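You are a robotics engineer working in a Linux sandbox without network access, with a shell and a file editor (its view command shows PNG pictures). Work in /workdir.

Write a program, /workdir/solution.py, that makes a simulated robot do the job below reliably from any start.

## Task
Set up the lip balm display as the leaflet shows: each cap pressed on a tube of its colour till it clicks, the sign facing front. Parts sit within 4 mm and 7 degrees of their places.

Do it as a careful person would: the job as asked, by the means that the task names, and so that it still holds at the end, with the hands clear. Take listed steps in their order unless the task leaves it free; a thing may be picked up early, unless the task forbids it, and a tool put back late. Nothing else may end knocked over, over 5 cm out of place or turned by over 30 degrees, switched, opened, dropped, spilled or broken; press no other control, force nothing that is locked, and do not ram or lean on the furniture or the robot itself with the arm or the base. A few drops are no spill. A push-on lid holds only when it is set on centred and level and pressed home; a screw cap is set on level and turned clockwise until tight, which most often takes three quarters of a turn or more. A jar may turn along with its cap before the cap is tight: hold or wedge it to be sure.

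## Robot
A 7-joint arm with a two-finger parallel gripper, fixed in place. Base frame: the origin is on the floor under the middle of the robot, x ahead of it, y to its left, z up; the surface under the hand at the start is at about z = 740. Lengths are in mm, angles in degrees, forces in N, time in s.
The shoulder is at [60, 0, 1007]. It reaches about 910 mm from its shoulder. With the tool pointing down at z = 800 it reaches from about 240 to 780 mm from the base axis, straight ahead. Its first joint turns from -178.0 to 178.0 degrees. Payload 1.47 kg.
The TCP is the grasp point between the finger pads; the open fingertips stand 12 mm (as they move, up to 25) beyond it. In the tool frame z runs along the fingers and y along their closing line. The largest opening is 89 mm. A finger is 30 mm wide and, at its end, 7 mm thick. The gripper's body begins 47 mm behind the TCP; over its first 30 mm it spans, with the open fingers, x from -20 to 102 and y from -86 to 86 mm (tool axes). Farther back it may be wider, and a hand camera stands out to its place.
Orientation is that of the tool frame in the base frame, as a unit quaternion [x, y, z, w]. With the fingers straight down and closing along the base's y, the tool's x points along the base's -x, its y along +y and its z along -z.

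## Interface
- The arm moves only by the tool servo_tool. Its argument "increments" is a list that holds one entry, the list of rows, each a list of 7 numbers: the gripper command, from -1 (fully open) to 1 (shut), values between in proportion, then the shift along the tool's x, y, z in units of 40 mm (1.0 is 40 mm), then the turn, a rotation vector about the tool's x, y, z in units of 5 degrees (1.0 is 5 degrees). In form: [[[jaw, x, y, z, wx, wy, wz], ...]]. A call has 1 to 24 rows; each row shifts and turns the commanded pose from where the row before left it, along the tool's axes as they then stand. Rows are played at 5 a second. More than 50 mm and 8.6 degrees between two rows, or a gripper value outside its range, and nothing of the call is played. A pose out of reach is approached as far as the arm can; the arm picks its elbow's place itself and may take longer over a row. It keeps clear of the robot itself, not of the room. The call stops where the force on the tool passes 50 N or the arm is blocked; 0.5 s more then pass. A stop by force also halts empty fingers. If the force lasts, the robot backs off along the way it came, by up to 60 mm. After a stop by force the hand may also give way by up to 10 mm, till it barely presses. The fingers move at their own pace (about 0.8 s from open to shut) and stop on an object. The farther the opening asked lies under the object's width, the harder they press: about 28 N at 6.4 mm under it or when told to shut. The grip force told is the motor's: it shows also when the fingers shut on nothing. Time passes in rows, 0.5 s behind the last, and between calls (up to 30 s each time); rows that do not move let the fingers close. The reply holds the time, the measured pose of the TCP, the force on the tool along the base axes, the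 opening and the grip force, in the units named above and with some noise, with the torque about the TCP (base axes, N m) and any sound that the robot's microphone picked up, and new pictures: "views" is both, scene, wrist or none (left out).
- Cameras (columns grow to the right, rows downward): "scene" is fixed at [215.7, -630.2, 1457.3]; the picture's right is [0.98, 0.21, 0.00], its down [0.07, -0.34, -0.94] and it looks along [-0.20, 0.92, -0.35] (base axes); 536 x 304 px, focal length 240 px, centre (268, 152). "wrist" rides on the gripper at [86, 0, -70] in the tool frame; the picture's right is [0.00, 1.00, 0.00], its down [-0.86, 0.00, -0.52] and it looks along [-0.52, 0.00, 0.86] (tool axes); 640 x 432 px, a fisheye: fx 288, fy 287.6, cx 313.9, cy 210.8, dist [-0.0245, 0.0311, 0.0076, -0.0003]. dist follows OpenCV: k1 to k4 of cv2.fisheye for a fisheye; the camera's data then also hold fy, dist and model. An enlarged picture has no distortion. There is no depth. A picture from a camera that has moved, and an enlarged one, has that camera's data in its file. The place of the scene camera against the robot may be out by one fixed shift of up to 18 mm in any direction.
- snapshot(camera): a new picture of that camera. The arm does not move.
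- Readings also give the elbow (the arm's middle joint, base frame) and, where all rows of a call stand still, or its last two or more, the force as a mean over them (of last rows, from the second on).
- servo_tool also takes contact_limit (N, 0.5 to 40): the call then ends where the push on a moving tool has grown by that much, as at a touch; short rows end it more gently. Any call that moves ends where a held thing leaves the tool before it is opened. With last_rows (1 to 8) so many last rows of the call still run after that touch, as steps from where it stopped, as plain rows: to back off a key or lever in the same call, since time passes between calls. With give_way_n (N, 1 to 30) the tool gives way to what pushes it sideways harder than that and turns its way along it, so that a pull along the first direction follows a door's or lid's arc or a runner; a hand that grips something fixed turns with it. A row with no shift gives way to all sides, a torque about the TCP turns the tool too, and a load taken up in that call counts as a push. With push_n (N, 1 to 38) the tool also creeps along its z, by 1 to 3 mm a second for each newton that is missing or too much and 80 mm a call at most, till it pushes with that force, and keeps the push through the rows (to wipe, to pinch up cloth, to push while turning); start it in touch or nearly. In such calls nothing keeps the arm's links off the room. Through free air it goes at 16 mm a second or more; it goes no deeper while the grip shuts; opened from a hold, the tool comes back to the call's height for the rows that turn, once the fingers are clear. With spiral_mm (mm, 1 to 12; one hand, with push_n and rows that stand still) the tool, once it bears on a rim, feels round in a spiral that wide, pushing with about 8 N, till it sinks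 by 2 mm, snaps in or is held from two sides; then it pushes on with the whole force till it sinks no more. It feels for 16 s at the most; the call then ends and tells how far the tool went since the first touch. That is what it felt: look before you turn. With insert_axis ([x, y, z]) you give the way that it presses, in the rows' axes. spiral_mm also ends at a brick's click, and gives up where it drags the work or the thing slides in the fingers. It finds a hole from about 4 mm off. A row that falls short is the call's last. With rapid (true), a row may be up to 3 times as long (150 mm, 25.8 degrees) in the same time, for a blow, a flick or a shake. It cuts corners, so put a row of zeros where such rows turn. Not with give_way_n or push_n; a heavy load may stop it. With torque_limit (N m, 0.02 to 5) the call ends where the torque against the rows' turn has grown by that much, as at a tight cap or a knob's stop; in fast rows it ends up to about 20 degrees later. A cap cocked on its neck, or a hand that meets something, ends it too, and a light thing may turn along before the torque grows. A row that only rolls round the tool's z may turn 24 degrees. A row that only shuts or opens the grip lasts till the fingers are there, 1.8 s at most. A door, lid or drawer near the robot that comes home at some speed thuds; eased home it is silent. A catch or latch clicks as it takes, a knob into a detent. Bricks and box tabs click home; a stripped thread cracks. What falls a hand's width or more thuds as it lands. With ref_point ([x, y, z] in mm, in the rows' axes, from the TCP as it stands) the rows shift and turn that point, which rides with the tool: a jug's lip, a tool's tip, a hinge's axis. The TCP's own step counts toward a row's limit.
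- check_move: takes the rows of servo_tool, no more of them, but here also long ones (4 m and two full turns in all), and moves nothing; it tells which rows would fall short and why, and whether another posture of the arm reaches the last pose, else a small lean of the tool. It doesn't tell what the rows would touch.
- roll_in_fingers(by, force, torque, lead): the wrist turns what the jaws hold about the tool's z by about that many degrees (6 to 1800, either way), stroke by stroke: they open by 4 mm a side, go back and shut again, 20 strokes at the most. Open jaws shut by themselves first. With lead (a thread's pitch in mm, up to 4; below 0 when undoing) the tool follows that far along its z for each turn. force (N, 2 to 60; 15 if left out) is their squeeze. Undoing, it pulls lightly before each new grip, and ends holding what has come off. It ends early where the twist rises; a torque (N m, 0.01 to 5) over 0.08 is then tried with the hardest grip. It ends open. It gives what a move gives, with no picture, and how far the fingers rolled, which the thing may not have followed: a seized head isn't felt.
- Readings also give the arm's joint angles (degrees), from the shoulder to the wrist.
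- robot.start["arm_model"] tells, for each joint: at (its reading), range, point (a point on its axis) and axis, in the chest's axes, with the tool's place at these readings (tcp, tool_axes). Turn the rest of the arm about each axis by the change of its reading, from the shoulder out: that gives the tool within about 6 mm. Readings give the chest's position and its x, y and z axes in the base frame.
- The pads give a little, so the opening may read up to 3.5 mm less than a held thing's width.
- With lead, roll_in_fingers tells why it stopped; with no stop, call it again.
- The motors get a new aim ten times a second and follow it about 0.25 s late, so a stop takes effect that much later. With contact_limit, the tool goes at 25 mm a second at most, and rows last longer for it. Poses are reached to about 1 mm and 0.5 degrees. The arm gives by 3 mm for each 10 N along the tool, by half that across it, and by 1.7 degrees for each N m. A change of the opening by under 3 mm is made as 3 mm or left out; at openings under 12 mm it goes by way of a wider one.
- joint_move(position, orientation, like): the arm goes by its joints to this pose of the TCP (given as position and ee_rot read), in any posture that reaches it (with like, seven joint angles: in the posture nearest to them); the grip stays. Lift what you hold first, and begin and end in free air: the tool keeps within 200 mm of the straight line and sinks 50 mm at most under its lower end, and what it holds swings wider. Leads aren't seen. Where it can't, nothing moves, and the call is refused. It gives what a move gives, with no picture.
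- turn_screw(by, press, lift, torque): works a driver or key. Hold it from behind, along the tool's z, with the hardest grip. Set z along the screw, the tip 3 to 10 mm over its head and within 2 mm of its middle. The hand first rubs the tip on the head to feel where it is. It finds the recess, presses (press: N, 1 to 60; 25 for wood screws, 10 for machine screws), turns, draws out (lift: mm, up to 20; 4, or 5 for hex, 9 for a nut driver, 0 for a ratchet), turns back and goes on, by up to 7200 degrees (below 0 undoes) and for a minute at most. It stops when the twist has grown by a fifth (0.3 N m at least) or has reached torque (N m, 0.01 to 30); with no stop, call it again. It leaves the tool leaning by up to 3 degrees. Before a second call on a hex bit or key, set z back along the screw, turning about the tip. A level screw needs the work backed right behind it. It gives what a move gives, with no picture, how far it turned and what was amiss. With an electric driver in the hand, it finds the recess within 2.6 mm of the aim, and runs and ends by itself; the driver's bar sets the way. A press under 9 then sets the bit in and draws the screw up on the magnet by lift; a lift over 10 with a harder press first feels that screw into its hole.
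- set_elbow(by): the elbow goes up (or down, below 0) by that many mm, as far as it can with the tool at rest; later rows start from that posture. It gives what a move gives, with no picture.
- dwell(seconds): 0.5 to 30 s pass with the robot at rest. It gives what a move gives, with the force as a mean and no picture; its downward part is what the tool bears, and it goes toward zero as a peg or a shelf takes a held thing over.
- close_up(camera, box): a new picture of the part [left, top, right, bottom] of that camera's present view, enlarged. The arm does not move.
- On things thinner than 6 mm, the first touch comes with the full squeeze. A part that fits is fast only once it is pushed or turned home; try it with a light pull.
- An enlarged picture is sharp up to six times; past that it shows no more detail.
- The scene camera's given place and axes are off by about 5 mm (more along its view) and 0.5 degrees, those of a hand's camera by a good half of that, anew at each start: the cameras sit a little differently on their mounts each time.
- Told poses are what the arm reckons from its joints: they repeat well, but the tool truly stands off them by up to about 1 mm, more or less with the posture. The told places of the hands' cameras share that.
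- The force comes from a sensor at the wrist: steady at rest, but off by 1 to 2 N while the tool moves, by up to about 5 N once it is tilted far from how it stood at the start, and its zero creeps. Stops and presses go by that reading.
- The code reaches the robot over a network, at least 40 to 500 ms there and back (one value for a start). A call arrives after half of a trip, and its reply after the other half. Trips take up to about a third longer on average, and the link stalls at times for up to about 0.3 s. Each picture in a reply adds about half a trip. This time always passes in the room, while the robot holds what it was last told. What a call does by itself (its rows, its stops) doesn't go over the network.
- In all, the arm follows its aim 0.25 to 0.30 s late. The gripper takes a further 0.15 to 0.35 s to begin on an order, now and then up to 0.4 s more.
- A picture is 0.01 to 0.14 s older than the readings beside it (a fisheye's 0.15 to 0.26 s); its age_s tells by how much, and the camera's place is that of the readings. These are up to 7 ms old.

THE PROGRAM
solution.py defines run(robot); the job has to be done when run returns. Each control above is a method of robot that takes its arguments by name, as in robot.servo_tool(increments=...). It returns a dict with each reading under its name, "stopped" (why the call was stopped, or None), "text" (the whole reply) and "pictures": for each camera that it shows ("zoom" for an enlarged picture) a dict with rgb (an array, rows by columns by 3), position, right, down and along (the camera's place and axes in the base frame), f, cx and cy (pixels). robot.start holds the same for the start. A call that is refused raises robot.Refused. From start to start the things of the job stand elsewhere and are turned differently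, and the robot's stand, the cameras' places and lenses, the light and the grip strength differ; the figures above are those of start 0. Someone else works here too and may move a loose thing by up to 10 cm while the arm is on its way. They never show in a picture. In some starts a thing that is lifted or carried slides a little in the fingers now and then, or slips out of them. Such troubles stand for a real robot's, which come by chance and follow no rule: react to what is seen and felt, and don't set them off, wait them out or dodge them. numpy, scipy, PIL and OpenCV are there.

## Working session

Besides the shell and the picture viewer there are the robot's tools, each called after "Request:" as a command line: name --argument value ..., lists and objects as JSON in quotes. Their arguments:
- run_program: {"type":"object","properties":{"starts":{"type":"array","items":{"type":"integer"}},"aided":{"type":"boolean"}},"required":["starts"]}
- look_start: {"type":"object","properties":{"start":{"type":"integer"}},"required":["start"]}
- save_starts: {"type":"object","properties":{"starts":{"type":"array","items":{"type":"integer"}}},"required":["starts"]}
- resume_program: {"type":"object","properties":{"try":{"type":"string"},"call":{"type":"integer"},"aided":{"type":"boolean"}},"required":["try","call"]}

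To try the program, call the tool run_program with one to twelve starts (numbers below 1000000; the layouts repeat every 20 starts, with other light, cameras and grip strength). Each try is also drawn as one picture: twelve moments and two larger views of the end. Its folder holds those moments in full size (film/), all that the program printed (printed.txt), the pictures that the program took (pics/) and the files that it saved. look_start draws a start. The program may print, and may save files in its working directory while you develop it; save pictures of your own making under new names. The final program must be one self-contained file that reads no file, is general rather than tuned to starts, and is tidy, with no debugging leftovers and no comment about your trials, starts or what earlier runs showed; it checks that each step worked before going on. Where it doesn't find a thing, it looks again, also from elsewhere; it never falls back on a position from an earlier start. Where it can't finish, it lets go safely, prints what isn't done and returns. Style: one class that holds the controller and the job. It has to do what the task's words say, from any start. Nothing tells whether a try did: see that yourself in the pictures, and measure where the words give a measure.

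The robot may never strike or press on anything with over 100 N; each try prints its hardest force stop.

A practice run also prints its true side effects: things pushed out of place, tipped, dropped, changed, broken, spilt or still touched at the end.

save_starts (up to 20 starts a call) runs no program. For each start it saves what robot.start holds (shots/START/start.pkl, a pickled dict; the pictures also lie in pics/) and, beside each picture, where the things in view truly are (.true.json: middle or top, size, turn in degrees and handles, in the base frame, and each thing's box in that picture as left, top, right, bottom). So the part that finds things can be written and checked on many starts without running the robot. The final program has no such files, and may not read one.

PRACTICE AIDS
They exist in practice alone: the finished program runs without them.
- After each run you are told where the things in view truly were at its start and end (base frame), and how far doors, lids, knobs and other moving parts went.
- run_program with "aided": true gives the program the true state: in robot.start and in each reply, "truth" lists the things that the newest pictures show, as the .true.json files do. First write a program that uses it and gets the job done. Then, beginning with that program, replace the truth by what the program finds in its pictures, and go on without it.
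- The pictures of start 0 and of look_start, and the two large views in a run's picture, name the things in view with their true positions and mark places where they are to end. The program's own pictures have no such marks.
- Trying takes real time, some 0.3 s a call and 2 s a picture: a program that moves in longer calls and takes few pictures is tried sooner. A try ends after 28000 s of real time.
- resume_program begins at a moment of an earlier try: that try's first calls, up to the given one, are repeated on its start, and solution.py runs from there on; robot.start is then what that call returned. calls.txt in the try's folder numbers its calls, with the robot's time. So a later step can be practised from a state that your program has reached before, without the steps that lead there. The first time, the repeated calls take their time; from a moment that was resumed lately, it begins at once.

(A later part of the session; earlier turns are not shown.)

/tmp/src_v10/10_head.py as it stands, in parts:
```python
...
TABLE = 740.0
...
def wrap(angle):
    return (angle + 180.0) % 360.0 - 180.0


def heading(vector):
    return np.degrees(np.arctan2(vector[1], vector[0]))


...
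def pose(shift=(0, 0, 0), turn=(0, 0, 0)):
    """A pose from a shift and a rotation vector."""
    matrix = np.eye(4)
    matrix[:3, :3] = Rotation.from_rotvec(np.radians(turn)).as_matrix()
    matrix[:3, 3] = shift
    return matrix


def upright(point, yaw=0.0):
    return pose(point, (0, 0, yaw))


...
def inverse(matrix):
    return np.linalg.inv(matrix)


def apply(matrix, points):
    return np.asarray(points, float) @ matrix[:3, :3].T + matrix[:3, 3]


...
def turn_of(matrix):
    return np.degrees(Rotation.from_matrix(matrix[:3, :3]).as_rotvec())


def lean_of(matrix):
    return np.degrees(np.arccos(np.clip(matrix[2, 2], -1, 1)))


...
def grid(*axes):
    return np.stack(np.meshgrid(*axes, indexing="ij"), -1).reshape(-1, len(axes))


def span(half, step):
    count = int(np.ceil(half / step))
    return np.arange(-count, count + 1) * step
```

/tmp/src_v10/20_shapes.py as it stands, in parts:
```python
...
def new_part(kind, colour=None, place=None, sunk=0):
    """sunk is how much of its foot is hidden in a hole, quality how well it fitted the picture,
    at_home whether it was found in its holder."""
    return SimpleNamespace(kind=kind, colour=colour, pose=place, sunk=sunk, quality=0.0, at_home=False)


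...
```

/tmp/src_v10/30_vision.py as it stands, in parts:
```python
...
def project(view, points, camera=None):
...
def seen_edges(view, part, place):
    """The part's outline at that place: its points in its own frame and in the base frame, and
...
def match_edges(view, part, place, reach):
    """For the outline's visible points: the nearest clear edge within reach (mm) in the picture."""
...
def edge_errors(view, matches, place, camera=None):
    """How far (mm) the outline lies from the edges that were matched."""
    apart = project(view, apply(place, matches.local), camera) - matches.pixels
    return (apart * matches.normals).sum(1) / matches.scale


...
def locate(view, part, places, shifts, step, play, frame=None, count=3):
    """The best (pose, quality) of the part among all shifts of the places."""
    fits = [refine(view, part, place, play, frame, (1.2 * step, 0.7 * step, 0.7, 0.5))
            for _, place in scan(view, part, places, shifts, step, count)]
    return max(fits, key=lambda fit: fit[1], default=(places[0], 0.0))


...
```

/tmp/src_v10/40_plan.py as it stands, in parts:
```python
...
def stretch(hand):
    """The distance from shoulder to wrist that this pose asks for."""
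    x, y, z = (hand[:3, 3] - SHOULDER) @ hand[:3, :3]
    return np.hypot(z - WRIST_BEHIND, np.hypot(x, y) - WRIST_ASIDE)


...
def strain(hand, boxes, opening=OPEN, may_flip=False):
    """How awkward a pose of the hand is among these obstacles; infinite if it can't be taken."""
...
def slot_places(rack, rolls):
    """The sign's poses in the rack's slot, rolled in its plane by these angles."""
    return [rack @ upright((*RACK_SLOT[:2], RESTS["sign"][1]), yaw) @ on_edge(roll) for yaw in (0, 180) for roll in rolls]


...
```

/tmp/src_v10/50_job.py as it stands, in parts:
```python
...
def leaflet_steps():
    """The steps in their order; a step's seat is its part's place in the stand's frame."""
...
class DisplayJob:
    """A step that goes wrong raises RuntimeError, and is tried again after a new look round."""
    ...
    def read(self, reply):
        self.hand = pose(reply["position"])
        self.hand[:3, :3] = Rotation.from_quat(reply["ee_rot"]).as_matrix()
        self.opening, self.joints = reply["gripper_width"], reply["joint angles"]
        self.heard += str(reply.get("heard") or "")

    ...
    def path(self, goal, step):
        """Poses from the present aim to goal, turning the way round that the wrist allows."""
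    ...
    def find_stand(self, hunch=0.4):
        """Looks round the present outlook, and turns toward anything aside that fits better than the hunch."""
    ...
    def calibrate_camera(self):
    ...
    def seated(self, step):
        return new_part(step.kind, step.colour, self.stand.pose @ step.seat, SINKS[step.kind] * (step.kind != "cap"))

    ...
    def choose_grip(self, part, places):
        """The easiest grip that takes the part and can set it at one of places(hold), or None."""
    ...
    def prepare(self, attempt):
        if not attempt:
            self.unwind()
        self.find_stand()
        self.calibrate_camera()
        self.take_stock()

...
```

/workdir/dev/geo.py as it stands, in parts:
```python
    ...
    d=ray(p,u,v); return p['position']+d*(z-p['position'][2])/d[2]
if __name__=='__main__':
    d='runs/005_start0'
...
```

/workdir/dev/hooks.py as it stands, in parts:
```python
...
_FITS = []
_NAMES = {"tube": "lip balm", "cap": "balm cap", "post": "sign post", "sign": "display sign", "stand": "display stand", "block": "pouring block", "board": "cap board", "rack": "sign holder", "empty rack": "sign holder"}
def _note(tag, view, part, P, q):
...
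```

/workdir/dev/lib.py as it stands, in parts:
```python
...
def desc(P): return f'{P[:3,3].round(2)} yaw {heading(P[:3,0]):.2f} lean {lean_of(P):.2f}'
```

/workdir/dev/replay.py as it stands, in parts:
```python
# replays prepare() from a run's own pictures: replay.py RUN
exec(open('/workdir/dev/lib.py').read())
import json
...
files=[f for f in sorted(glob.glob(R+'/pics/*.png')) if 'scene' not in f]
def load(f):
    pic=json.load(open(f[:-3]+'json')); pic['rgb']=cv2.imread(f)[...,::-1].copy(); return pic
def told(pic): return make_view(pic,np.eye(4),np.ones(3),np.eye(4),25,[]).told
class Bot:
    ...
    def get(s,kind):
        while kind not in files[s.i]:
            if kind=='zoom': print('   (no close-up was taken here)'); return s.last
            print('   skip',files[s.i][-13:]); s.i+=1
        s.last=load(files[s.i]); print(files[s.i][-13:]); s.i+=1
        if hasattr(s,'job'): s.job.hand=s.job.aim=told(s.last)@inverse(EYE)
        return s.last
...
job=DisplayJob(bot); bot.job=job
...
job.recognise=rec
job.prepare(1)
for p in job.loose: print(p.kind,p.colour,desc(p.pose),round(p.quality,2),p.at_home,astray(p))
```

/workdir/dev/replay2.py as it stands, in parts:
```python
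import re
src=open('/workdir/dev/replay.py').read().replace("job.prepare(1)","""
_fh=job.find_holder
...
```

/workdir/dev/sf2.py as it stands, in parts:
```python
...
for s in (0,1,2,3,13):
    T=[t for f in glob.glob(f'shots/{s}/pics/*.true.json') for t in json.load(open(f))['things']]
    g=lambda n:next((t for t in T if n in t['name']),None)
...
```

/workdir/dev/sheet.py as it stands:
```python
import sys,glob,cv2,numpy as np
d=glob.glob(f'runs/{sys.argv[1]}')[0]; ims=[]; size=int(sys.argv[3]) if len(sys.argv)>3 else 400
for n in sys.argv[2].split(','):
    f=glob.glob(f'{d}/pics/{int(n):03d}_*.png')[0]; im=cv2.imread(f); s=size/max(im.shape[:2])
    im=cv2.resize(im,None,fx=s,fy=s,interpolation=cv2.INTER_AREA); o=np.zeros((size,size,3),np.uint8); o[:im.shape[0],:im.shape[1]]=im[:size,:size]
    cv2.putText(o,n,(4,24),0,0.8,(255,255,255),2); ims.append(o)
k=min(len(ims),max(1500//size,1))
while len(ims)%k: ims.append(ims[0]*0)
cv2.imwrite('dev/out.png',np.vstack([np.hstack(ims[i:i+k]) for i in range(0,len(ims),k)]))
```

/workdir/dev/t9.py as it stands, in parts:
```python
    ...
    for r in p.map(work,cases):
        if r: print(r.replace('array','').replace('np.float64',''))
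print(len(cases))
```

View /workdir/dev/out.png

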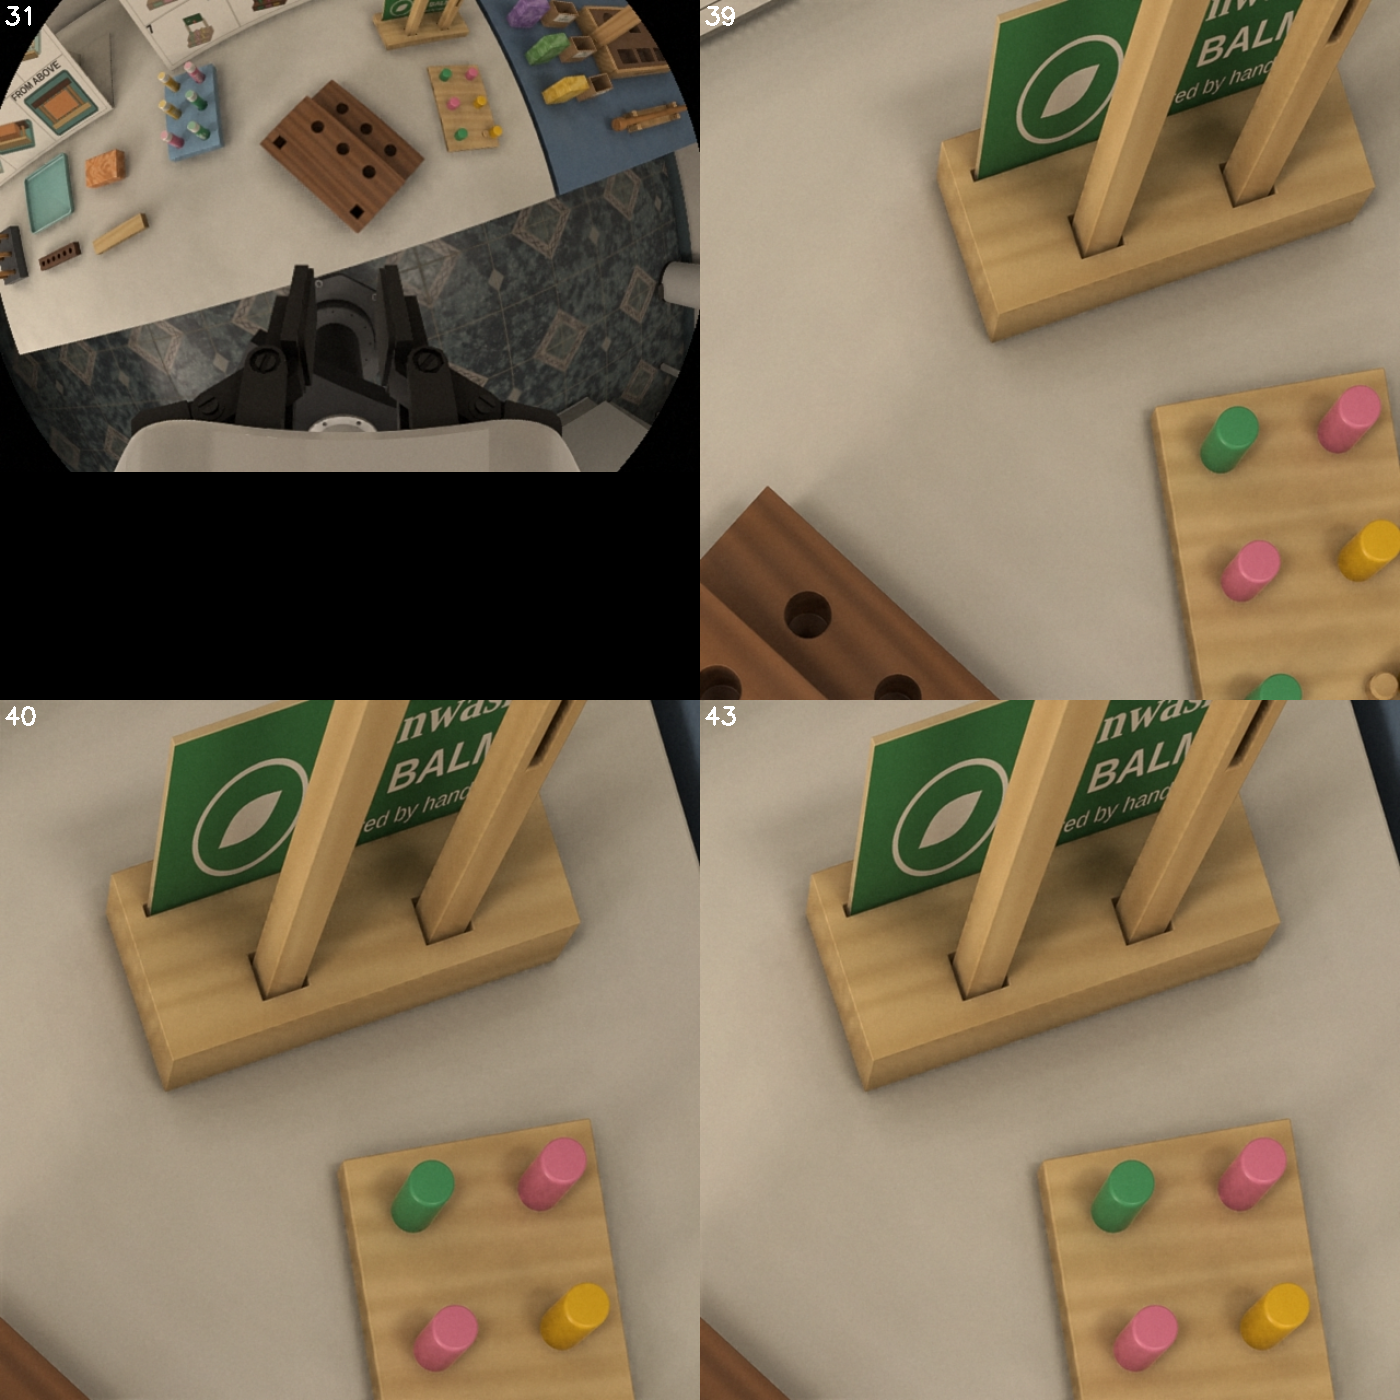

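```bash
cd /workdir && cat dev/lib.py | head -40; cat > dev/cal1.py <<'EOF'
src=open('/workdir/dev/replay.py').read().split("job.prepare(1)")[0].replace("print(files[s.i][-13:]); ","")
exec(src)
_c=calibrate
keep={}
def cal(views,stand):
    keep['v']=views; keep['s']=stand.pose.copy()
    return _c(views,stand)
calibrate=cal
job.find_stand(); print('first',desc(job.stand.pose)); job.calibrate_camera(); print('stand',desc(job.stand.pose),'mount',job.mount[:3,3].round(2),turn_of(job.mount).round(2))
stand=new_part('stand',place=keep['s']); ims=[]
for view in keep['v']:
    place, quality = locate(view, stand, [stand.pose @ upright((0, 0, 0), a) for a in span(3, 1.5)],
                                grid(span(22, 2), span(22, 2), span(12, 6)), 2, (5, 5, 5, 0.5, 0.5, 3), count=2)
    m=match_edges(view,stand,place,0.5)
    e=edge_errors(view,m,job.stand.pose,view.told@job.mount)
    print(desc(place),round(quality,2),len(m.local),'res',np.median(abs(e)).round(2),np.percentile(abs(e),90).round(2), 'eye',view.told[:3,3].round(0),view.told[:3,2].round(2))
    im=view.rgb[...,::-1].copy()
    for p in project(view,apply(job.stand.pose,seen_edges(view,stand,job.stand.pose)[0]),view.told@job.mount): cv2.circle(im,tuple(np.int32(p)),2,(0,255,0),-1)
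    for p in m.pixels: cv2.circle(im,tuple(np.int32(p)),1,(255,0,255),-1)
    ims.append(cv2.resize(im,(700,700)))
cv2.imwrite('dev/out.png',np.vstack([np.hstack(ims[:2]),np.hstack(ims[2:])]))
EOF
python dev/cal1.py 082_start158; python dev/cal1.py 083_start178
```

```text
import pickle,glob,time,sys,os
for f in sorted(glob.glob('/workdir/src/*.py')): exec(compile(open(f).read(),f,'exec'))
np.set_printoptions(precision=2,suppress=True,linewidth=200)
def Part(kind,colour=None,pose=None,sunk=0): return SimpleNamespace(kind=kind,colour=colour,pose=pose,sunk=sunk)
def raw(d,n): return pickle.load(open(f'{d}/{n}.pkl','rb'))
def getview(d,n,mount=np.eye(4),white=None):
    r=raw(d,n); pic=list(r['pics'].values())[0]; H=pose(r['p']); H[:3,:3]=r['R']
    if white is None: white=table_colour(pic['rgb'])
    return make_view(pic,mount,white,H,r['o']['gripper_width'],[])
def rundir(s): return s if '/' in str(s) else sorted(glob.glob(f'/workdir/runs/*_start{s}'))[-1]
def lv(d,n):
    r=raw(rundir(d),f'v{int(n):03d}'); rgb=cv2.imdecode(r.pop('png'),1)[...,::-1]
    r.setdefault("boxes",r.pop("parts",[]))
    return SimpleNamespace(**r,rgb=rgb,image=(rgb/r['white']).astype(np.float32),cache={})
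def draw(view,items,im=None):
    im=np.clip(view.image[...,::-1]*150,0,255).astype(np.uint8).copy() if im is None else im
    for part,place in items:
        _,P,_=seen_edges(view,part,place); h=hidden(view,P,middle_of(part,place))
        for a,k in zip(project(view,P),h):
            if abs(a).max()<5000: cv2.circle(im,tuple(np.round(a*8).astype(int)),8,(255,128,0) if k else (0,0,255),-1,cv2.LINE_AA,shift=3)
    return im
def sheet(ims,k=3,size=640,name='/workdir/dev/out.png'):
    ims=[cv2.copyMakeBorder(i,0,max(0,640-i.shape[0]),0,max(0,640-i.shape[1]),0) for i in ims]
    ims=[cv2.resize(i,(size,size),interpolation=cv2.INTER_AREA) for i in ims]
    k=min(k,len(ims))
    while len(ims)%k: ims.append(ims[0]*0)
    cv2.imwrite(name,np.vstack([np.hstack(ims[i:i+k]) for i in range(0,len(ims),k)]))
def desc(P): return f'{P[:3,3].round(2)} yaw {heading(P[:3,0]):.2f} lean {lean_of(P):.2f}'
first [482.09 214.89 740.  ] yaw 74.89 lean 0.00
stand [476.82 216.18 740.  ] yaw 75.09 lean 0.00 mount [-1.4   2.46 -7.72] [-0.17 -0.12 -0.22]
[479.01 217.3  731.8 ] yaw 74.96 lean 0.33 0.93 211 res 0.08 0.19 eye [365. 292. 991.] [ 0.43 -0.28 -0.86]
[478.36 214.23 731.61] yaw 75.01 lean 0.61 1.0 211 res 0.11 0.22 eye [528. 324. 957.] [-0.2  -0.48 -0.86]
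[478.94 213.68 732.17] yaw 74.89 lean 0.55 1.0 263 res 0.13 0.22 eye [ 508.  208. 1009.] [-0.1   0.02 -0.99]
[475.01 217.49 731.63] yaw 74.90 lean 0.26 1.0 210 res 0.12 0.23 eye [476.  96. 957.] [ 0.03  0.51 -0.86]
first [477.2  215.84 740.  ] yaw 75.27 lean 0.00
stand [476.6 217.2 740. ] yaw 77.01 lean 0.00 mount [-4.6  -2.3  -3.82] [-0.42  0.66 -1.66]
[478.57 217.27 736.28] yaw 75.34 lean 0.27 0.95 213 res 0.59 1.32 eye [358. 291. 991.] [ 0.43 -0.28 -0.86]
[478.01 213.54 737.05] yaw 75.38 lean 0.59 0.99 215 res 0.37 0.7 eye [522. 326. 957.] [-0.2  -0.48 -0.85]
[475.15 215.77 736.59] yaw 75.25 lean 0.41 0.95 264 res 0.22 0.53 eye [ 504.  212. 1009.] [-0.1   0.02 -0.99]
[475.35 220.12 737.25] yaw 75.22 lean 0.28 0.96 214 res 0.32 0.61 eye [473.  98. 956.] [ 0.02  0.52 -0.86]
```

View /workdir/dev/out.png

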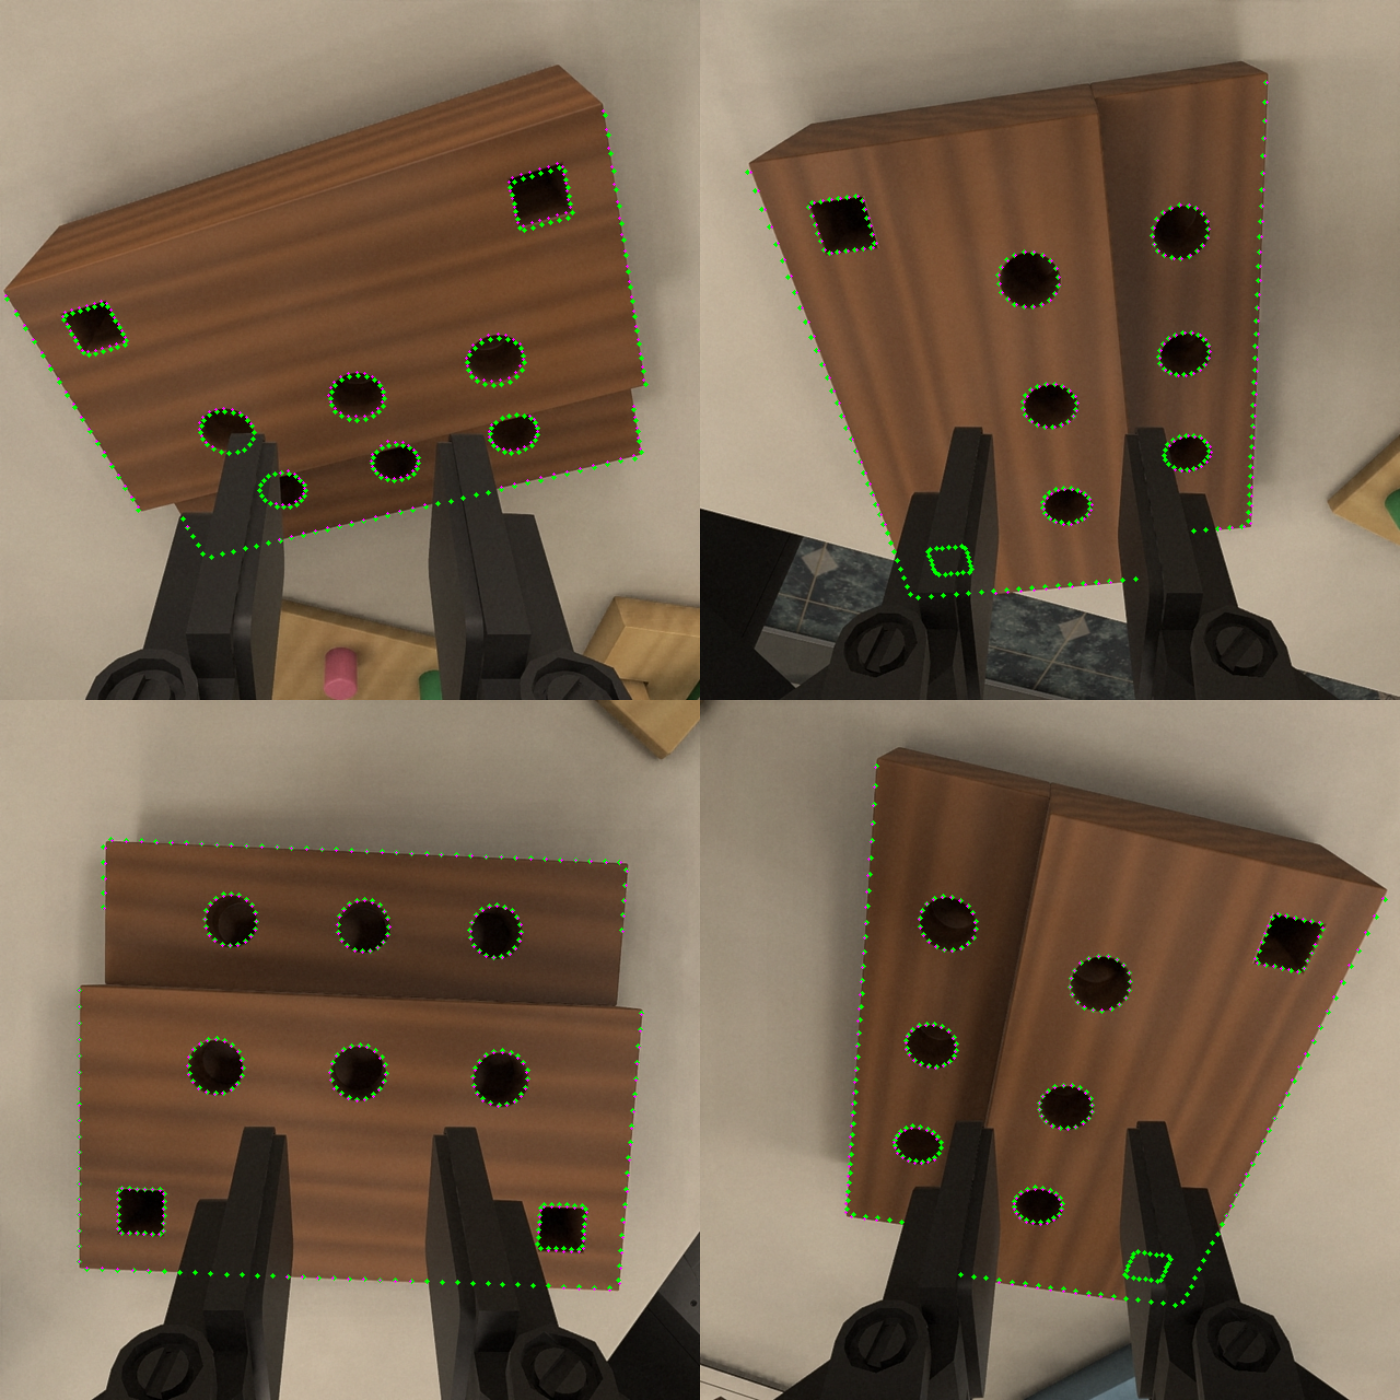

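```bash
cd /workdir && cat > dev/cal2.py <<'EOF'
# caches the calibration matches of runs: cal2.py RUN
src=open('/workdir/dev/replay.py').read().split("job.prepare(1)")[0].replace("print(files[s.i][-13:]); ","").replace("print('   skip',files[s.i][-13:]); ","")
exec(src)
keep={}
def cal(views,stand):
    keep['v']=views; keep['s']=stand.pose.copy(); return np.eye(4),stand.pose
calibrate=cal
job.find_stand(); job.calibrate_camera()
stand=new_part('stand',place=keep['s']); out=[]
for view in keep['v']:
    place, quality = locate(view, stand, [stand.pose @ upright((0, 0, 0), a) for a in span(3, 1.5)],
                                grid(span(22, 2), span(22, 2), span(12, 6)), 2, (5, 5, 5, 0.5, 0.5, 3), count=2)
    m=match_edges(view,stand,place,0.5)
    out.append((SimpleNamespace(told=view.told,camera=view.camera,focal=view.focal,centre=view.centre,fisheye=view.fisheye),m,place,quality))
os.makedirs('/tmp/cal',exist_ok=True)
pickle.dump((stand.pose,out),open('/tmp/cal/'+os.path.basename(R)+'.pkl','wb'))
EOF
nproc; ls runs | grep -E "^0(7[89]|8[1-3])" | xargs -P 4 -I{} timeout 200 python dev/cal2.py {} 2>&1 | tail -5; ls /tmp/cal | wc -l
cat > dev/cal3.py <<'EOF'
exec(open('/workdir/dev/lib.py').read())
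def solve(S,ms,prior=(0.2,0.2,0.2,2,2,2),**k):
    def unpack(x): return pose(x[:3], x[3:6]), S @ upright((x[6], x[7], 0), x[8])
    def errors(x):
        mount, place = unpack(x)
        return np.concatenate([edge_errors(v, f, place, v.told @ mount) for v, f, *_ in ms] + [x[:6] * prior])
    r=least_squares(errors, np.zeros(9), loss="soft_l1", f_scale=0.5,**k)
    return r,*unpack(r.x)
if __name__=='__main__':
  for f in sorted(glob.glob('/tmp/cal/*.pkl')):
    S,ms=pickle.load(open(f,'rb')); ms=[m for m in ms if m[3]>0.5]
    if len(ms)<3: print(f[9:-4],'few'); continue
    r,M,P=solve(S,ms)
    per=[np.median(abs(edge_errors(v,m,P,v.told@M))).round(2) for v,m,*_ in ms]
    print(f[9:-4],r.x[:6].round(1),'res',np.array(per),'dyaw',round(wrap(heading(P[:3,0])-np.median([heading(m[2][:3,0]) for m in ms])),2))
    if '178' in f:
        for i in range(4):
            r,M,P=solve(S,ms[:i]+ms[i+1:]); print('   without',i,r.x[:6].round(1),desc(P),np.array([np.median(abs(edge_errors(v,m,P,v.told@M))).round(2) for v,m,*_ in ms]))
EOF
python dev/cal3.py
```

```text
2
  File "/workdir/dev/cal2.py", line 3, in <module>
    exec(src)
    ~~~~^^^^^
  File "<string>", line 21, in <module>
IndexError: list index out of range
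23
081_start157 [ 1.  -2.3  7.   0.1 -0.2  0.3] res [0.17 0.17 0.16 0.13] dyaw -0.37
082_start158 [-1.4  2.5 -7.7 -0.2 -0.1 -0.2] res [0.08 0.11 0.13 0.12] dyaw 0.16
082_start159 [ 1.9 -0.2 -0.5  0.   0.3 -0.3] res [0.12 0.11 0.15 0.1 ] dyaw 0.35
082_start160 [ 1.7 -2.3  1.8 -0.7  0.1 -0.5] res [0.23 0.17 0.14 0.24] dyaw 0.57
082_start161 [ 0.4  0.3 -8.9 -0.5  0.  -0.4] res [0.08 0.13 0.1  0.1 ] dyaw 0.38
082_start162 [-0.8  4.3 -6.7  0.1  0.   0.3] res [0.1  0.13 0.29 0.33] dyaw -0.27
082_start163 [-1.4 -0.   1.8 -0.2 -0.2 -0.2] res [0.1  0.06 0.1  0.14] dyaw 0.12
082_start164 [ 0.1  0.9 -1.2 -0.3 -0.2  0.5] res [0.15 0.2  0.18 0.14] dyaw -0.51
082_start165 [ 0.1  1.   4.1 -0.2  0.3 -0.3] res [0.14 0.15 0.14 0.11] dyaw 0.35
082_start166 [-0.9  1.1  3.1 -0.3 -0.2  0.1] res [0.06 0.06 0.05 0.04] dyaw -0.13
082_start167 [-1.5 -0.9 -2.3  0.   0.3 -0.2] res [0.16 0.12 0.2  0.3 ] dyaw 0.3
083_start168 [-0.8  1.   4.6 -0.1  0.1 -0.4] res [0.12 0.08 0.13 0.13] dyaw 0.36
083_start169 [ 1.7 -0.2  1.7 -0.  -0.7  1.3] res [0.16 0.24 0.14 0.2 ] dyaw -1.42
083_start170 [ 1.4 -0.7  1.6 -0.   0.1 -0.2] res [0.09 0.13 0.17 0.18] dyaw 0.2
083_start171 [ 1.3 -0.4  3.2  0.   0.2 -0. ] res [0.21 0.15 0.16 0.18] dyaw 0.11
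083_start172 [-0.  -0.  -7.9 -0.1  0.3 -0.1] res [0.08 0.12 0.1  0.08] dyaw 0.18
083_start173 [1.2 5.1 0.9 0.4 0.2 0.7] res [0.1  0.12 0.11 0.09] dyaw -0.52
083_start174 [ 0.5 -0.4 -1.2 -0.1  0.2 -0.3] res [0.15 0.09 0.08 0.11] dyaw 0.35
083_start175 [ 2.6  0.   5.1 -0.3  0.1  0.1] res [0.13 0.19 0.2  0.12] dyaw -0.06
083_start176 [-1.3  0.9  4.2  0.1 -0.1 -0.1] res [0.07 0.1  0.13 0.17] dyaw 0.07
083_start177 [ 1.   1.3 -1.  -0.1 -0.1 -0.2] res [0.1  0.1  0.13 0.13] dyaw 0.14
083_start178 [-4.6 -2.3 -3.8 -0.4  0.7 -1.7] res [0.59 0.37 0.22 0.32] dyaw 1.71
   without 0 [-2.1 -1.  -3.8  0.   0.1 -0.3] [477.   217.26 740.  ] yaw 75.56 lean 0.00 [1.29 0.1  0.14 0.17]
   without 1 [ 0.4 -2.6 -3.8 -0.5 -0.4  0.1] [475.97 217.21 740.  ] yaw 75.10 lean 0.00 [0.25 1.44 0.16 0.35]
   without 2 [-7.4 -3.1 -3.7 -0.7  1.3 -2.6] [476.78 217.26 740.  ] yaw 78.23 lean 0.00 [0.37 0.31 0.56 0.27]
   without 3 [-8.3 -2.3 -3.7 -0.5  1.4 -3.6] [476.15 217.26 740.  ] yaw 78.97 lean 0.00 [0.2  0.34 0.26 0.98]
083_start179 [-1.5  0.3 -5.4  0.   0.1 -0.1] res [0.08 0.06 0.08 0.1 ] dyaw 0.09
```

```bash
cd /workdir && ls runs | wc -l; ls runs | grep -E "^0(5[5-9]|6[0-9]|7[0-9]|80)" | while read r; do [ -f runs/$r/pics/000_scene.png ] && [ $(ls runs/$r/pics | wc -l) -gt 100 ] && echo $r; done > /tmp/runlist; wc -l /tmp/runlist; python - <<'EOF'
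import json,glob
f=glob.glob('/workdir/shots/18/*.true.json')+glob.glob('/workdir/shots/18/pics/*.true.json'); print(f)
d=json.load(open(f[0])); print(str(d)[:500])
EOF
cat /tmp/runlist | timeout 560 xargs -P 2 -I{} timeout 60 python dev/cal2.py {} >/dev/null 2>&1; ls /tmp/cal | wc -l
```

```text
180
25 /tmp/runlist
['/workdir/shots/18/pics/000_wrist.true.json', '/workdir/shots/18/pics/000_scene.true.json']
{'time_s': 0.0, 'things': [{'name': 'display stand', 'centre': [477.0, 216.0, 766.0], 'size': [176.0, 140.0, 52.0], 'yaw': 75.0, 'tilt': 0, 'foot_top_z': [740.0, 792.0], 'box': [410, 91, 554, 217]}, {'name': 'mint lip balm', 'centre': [452.0, 450.0, 776.0], 'size': [15.0, 15.0, 62.0], 'yaw': -111.0, 'tilt': 0, 'foot_top_z': [745.0, 807.0], 'box': [578, 154, 604, 174]}, {'name': 'rose lip balm', 'centre': [384.0, 454.0, 776.0], 'size': [15.0, 15.0, 62.0], 'yaw': -86.0, 'tilt': 0, 'foot_top_z': [7
48
```

```bash
cd /workdir && cat > dev/cal4.py <<'EOF'
exec(open('/workdir/dev/cal3.py').read().split("if __name__")[0])
import json
truth={}
for s in range(20):
    for f in glob.glob(f'shots/{s}/pics/*.true.json'):
        for t in json.load(open(f))['things']:
            if t['name']=='display stand': truth[s]=t
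def solve2(S,ms,mp=(2,2,5,.3,.3,.3),vs=0.6,vr=0.1,se=0.5):
    n=len(ms)
    def unpack(x): return pose(x[:3], x[3:6]), S @ upright((x[6], x[7], 0), x[8])
    def errors(x):
        mount, place = unpack(x); w=x[9:].reshape(n,6)
        return np.concatenate([edge_errors(v, f, place, v.told @ mount@pose(o[:3],o[3:]))/se for (v, f, *_),o in zip(ms,w)] + [x[:6]/mp,(w/((vs,)*3+(vr,)*3)).ravel()])
    r=least_squares(errors, np.zeros(9+6*n), loss="soft_l1", f_scale=1)
    return r,*unpack(r.x)
data=[]
for f in sorted(glob.glob('/tmp/cal/*.pkl')):
    S,ms=pickle.load(open(f,'rb')); ms=[m for m in ms if m[3]>0.5]; s=int(f.split('start')[1][:-4])
    if len(ms)>=3 and s%20 in truth and np.linalg.norm(S[:2,3]-truth[s%20]['centre'][:2])<25: data.append((s,S,ms,truth[s%20]))
print(len(data))
def ev(name,fn):
    t0=time.time(); E=[]
    for s,S,ms,t in data:
        r,M,P=fn(S,ms); E.append([wrap(heading(P[:3,0])-t['yaw']),*(P[:2,3]-t['centre'][:2]),*r.x[:6]])
    E=np.array(E); print(name,'rms',np.sqrt((E**2).mean(0)).round(2),'max yaw',np.sort(abs(E[:,0]))[-4:].round(2),'t',round((time.time()-t0)/len(data),2),flush=True); return E
ev('old',solve)
E=np.array([wrap(np.median([heading(m[2][:3,0]) for m in ms])-t['yaw']) for s,S,ms,t in data]); print('uncal yaw rms',np.sqrt((E**2).mean()).round(2),abs(E).max().round(2))
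ev('new',solve2)
ev('new se1',lambda S,m:solve2(S,m,se=1))
ev('new se.25',lambda S,m:solve2(S,m,se=.25))
ev('new no rot',lambda S,m:solve2(S,m,vr=0.001))
EOF
timeout 570 python dev/cal4.py
```

```text
48
old rms [0.58 0.65 0.74 1.69 1.55 3.91 0.22 0.25 0.41] max yaw [0.88 0.95 1.49 2.01] t 0.03
uncal yaw rms 0.35 0.83
new rms [0.33 0.69 0.72 1.27 1.39 3.9  0.16 0.16 0.15] max yaw [0.54 0.56 0.61 0.64] t 0.13
new se1 rms [0.33 0.65 0.71 1.26 1.36 3.9  0.15 0.14 0.09] max yaw [0.52 0.6  0.65 0.67] t 0.14
new se.25 rms [0.35 0.77 0.76 1.27 1.39 3.9  0.16 0.17 0.21] max yaw [0.64 0.64 0.68 0.83] t 0.16
new no rot rms [0.35 0.65 0.71 1.27 1.39 3.9  0.16 0.17 0.19] max yaw [0.57 0.58 0.61 0.71] t 0.21
```

```bash
cd /workdir && python dev/sheet.py 083_start178 489,494,503,520,595,613,688,705,777,786,793,803 370
```

```text
(no output)
```

View /workdir/dev/out.png

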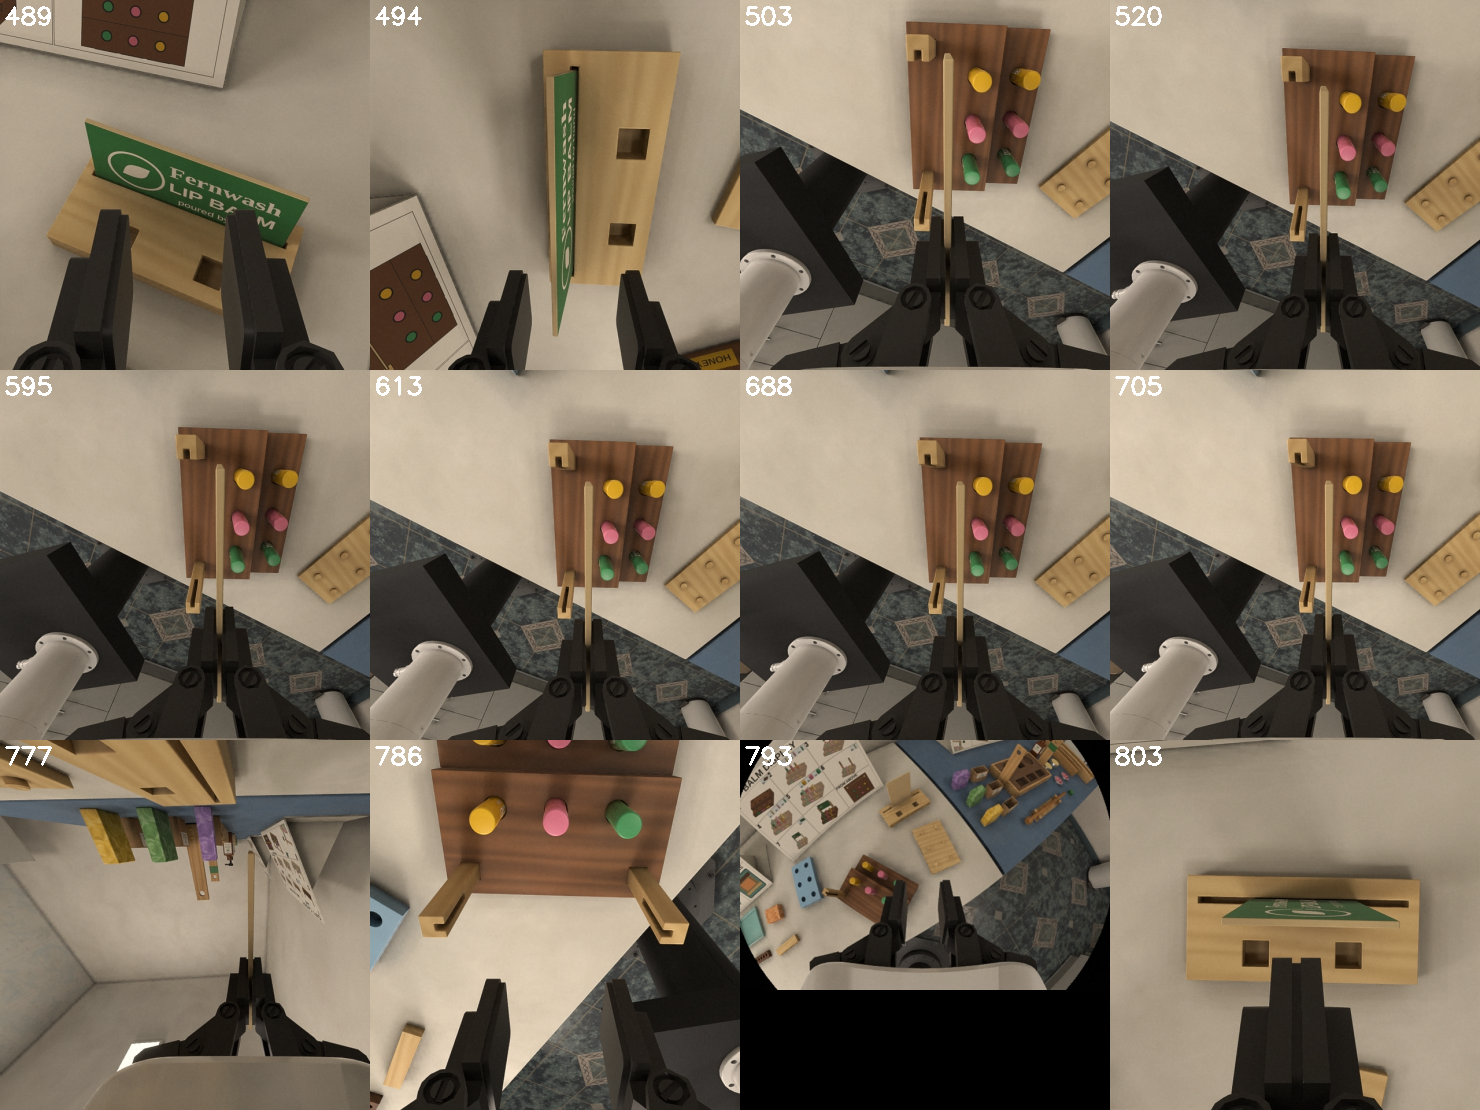

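```bash
cd /workdir && cat > dev/t178.py <<'EOF'
exec(open('/workdir/dev/lib.py').read())
import json
for s in range(20):
    T={}
    for f in glob.glob(f'shots/{s}/pics/*.true.json'):
        for t in json.load(open(f))['things']: T[t['name']]=t
    if 'display sign' not in T: continue
    t=T['display sign']; 
    job=DisplayJob.__new__(DisplayJob); job.steps=leaflet_steps(); job.setbacks=[]; job.holders={}; job.held=None
    job.stand=new_part('stand',place=upright((*T['display stand']['centre'][:2],TABLE),T['display stand']['yaw']))
    for st in job.steps[:-1]: st.done=True
    job.cover=lambda *a:0
    out=[]
    for lean in (-7,7):
        sign=new_part('sign',None,upright((*t['centre'][:2],746),t['yaw'])@pose(turn=(lean,0,0)),13); sign.at_home=True
        job.loose=[sign]
        g=job.choose_grip(sign,lambda hold:[job.seated(job.steps[-1]).pose])
        rack=upright((*sign.pose[:2,3],TABLE),heading(sign.pose[:3,0]))@pose((0,-18,0))
        job.loose=[]
        if g is None: out.append('none'); continue
        out.append((round(stretch(g.hand)),round(180-lean_of(g.hand)),[(round(stretch(p@inverse(g.hold))),round(strain(p@inverse(g.hold),[],g.opening),1)) for p in slot_places(rack,[0])]))
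    print(s,str(out).replace('np.float64',''))
EOF
python dev/t178.py; grep -n "ARM_LENGTH" src/*.py
```

```text
0 [(523, 0, [(523, (0.7)), (523, (0.3))]), (523, 0, [(523, (0.7)), (523, (0.3))])]
1 [(565, 0, [(565, (0.1)), (565, inf)]), (565, 0, [(565, (0.1)), (565, inf)])]
2 [(627, 0, [(627, (0.3)), (639, (1.8))]), (627, 0, [(627, (0.3)), (639, (1.8))])]
3 [(637, 4, [(657, inf), (660, inf)]), (637, 4, [(657, inf), (660, inf)])]
4 [(615, 0, [(615, (0.3)), (615, (0.7))]), (615, 0, [(615, (0.3)), (615, (0.7))])]
5 [(631, 0, [(631, (0.4)), (648, inf)]), (631, 0, [(631, (0.4)), (648, inf)])]
6 [(478, 0, [(478, (0.9)), (478, (0.2))]), (478, 0, [(478, (0.9)), (478, (0.2))])]
7 [(558, 0, [(558, (0.1)), (558, (1.1))]), (558, 0, [(558, (0.1)), (558, (1.1))])]
8 [(569, 0, [(569, (0.8)), (569, (0.2))]), (569, 0, [(569, (0.8)), (569, (0.2))])]
9 [(613, 0, [(613, (0.2)), (613, (0.9))]), (613, 0, [(613, (0.2)), (613, (0.9))])]
10 [(602, 0, [(602, (0.3)), (602, (0.8))]), (602, 0, [(602, (0.3)), (602, (0.8))])]
11 [(598, 0, [(598, (0.9)), (598, (0.2))]), (598, 0, [(598, (0.9)), (598, (0.2))])]
12 [(599, 0, [(599, (0.6)), (599, (0.4))]), (599, 0, [(599, (0.6)), (599, (0.4))])]
13 [(503, 0, [(503, (1.0)), (503, (0.2))]), (503, 0, [(503, (1.0)), (503, (0.2))])]
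14 [(580, 0, [(580, (0.7)), (580, (0.3))]), (580, 0, [(580, (0.7)), (580, (0.3))])]
15 [(552, 0, [(552, (0.3)), (543, (0.6))]), (552, 0, [(552, (0.3)), (543, (0.6))])]
16 [(630, 4, [(648, inf), (664, inf)]), (630, 4, [(648, inf), (664, inf)])]
17 [(530, 0, [(530, (0.8)), (530, (0.3))]), (530, 0, [(530, (0.8)), (530, (0.3))])]
18 [(636, 4, [(654, inf), (673, inf)]), (636, 4, [(654, inf), (673, inf)])]
19 [(629, 4, [(644, inf), (644, inf)]), (629, 4, [(644, inf), (644, inf)])]
src/10_head.py:57:ARM_LENGTH, ARM_FOLDED = 642.0, 128.0   # shoulder to wrist
src/40_plan.py:44:        hand = shifted(hand, (np.clip(stretch(hand), ARM_FOLDED, ARM_LENGTH) - stretch(hand)) * along(azimuth(hand)))
src/40_plan.py:65:    if not ARM_FOLDED < length < ARM_LENGTH or flipped(hand) and not may_flip or abs(wrist_roll(hand)) > WRIST_ROLL:
src/40_plan.py:74:            + max(length + 12 - ARM_LENGTH, 0) / 8 + max(ARM_FOLDED + 60 - length, 0) / 30 + 15 * max(0.15 - bend, 0))
```

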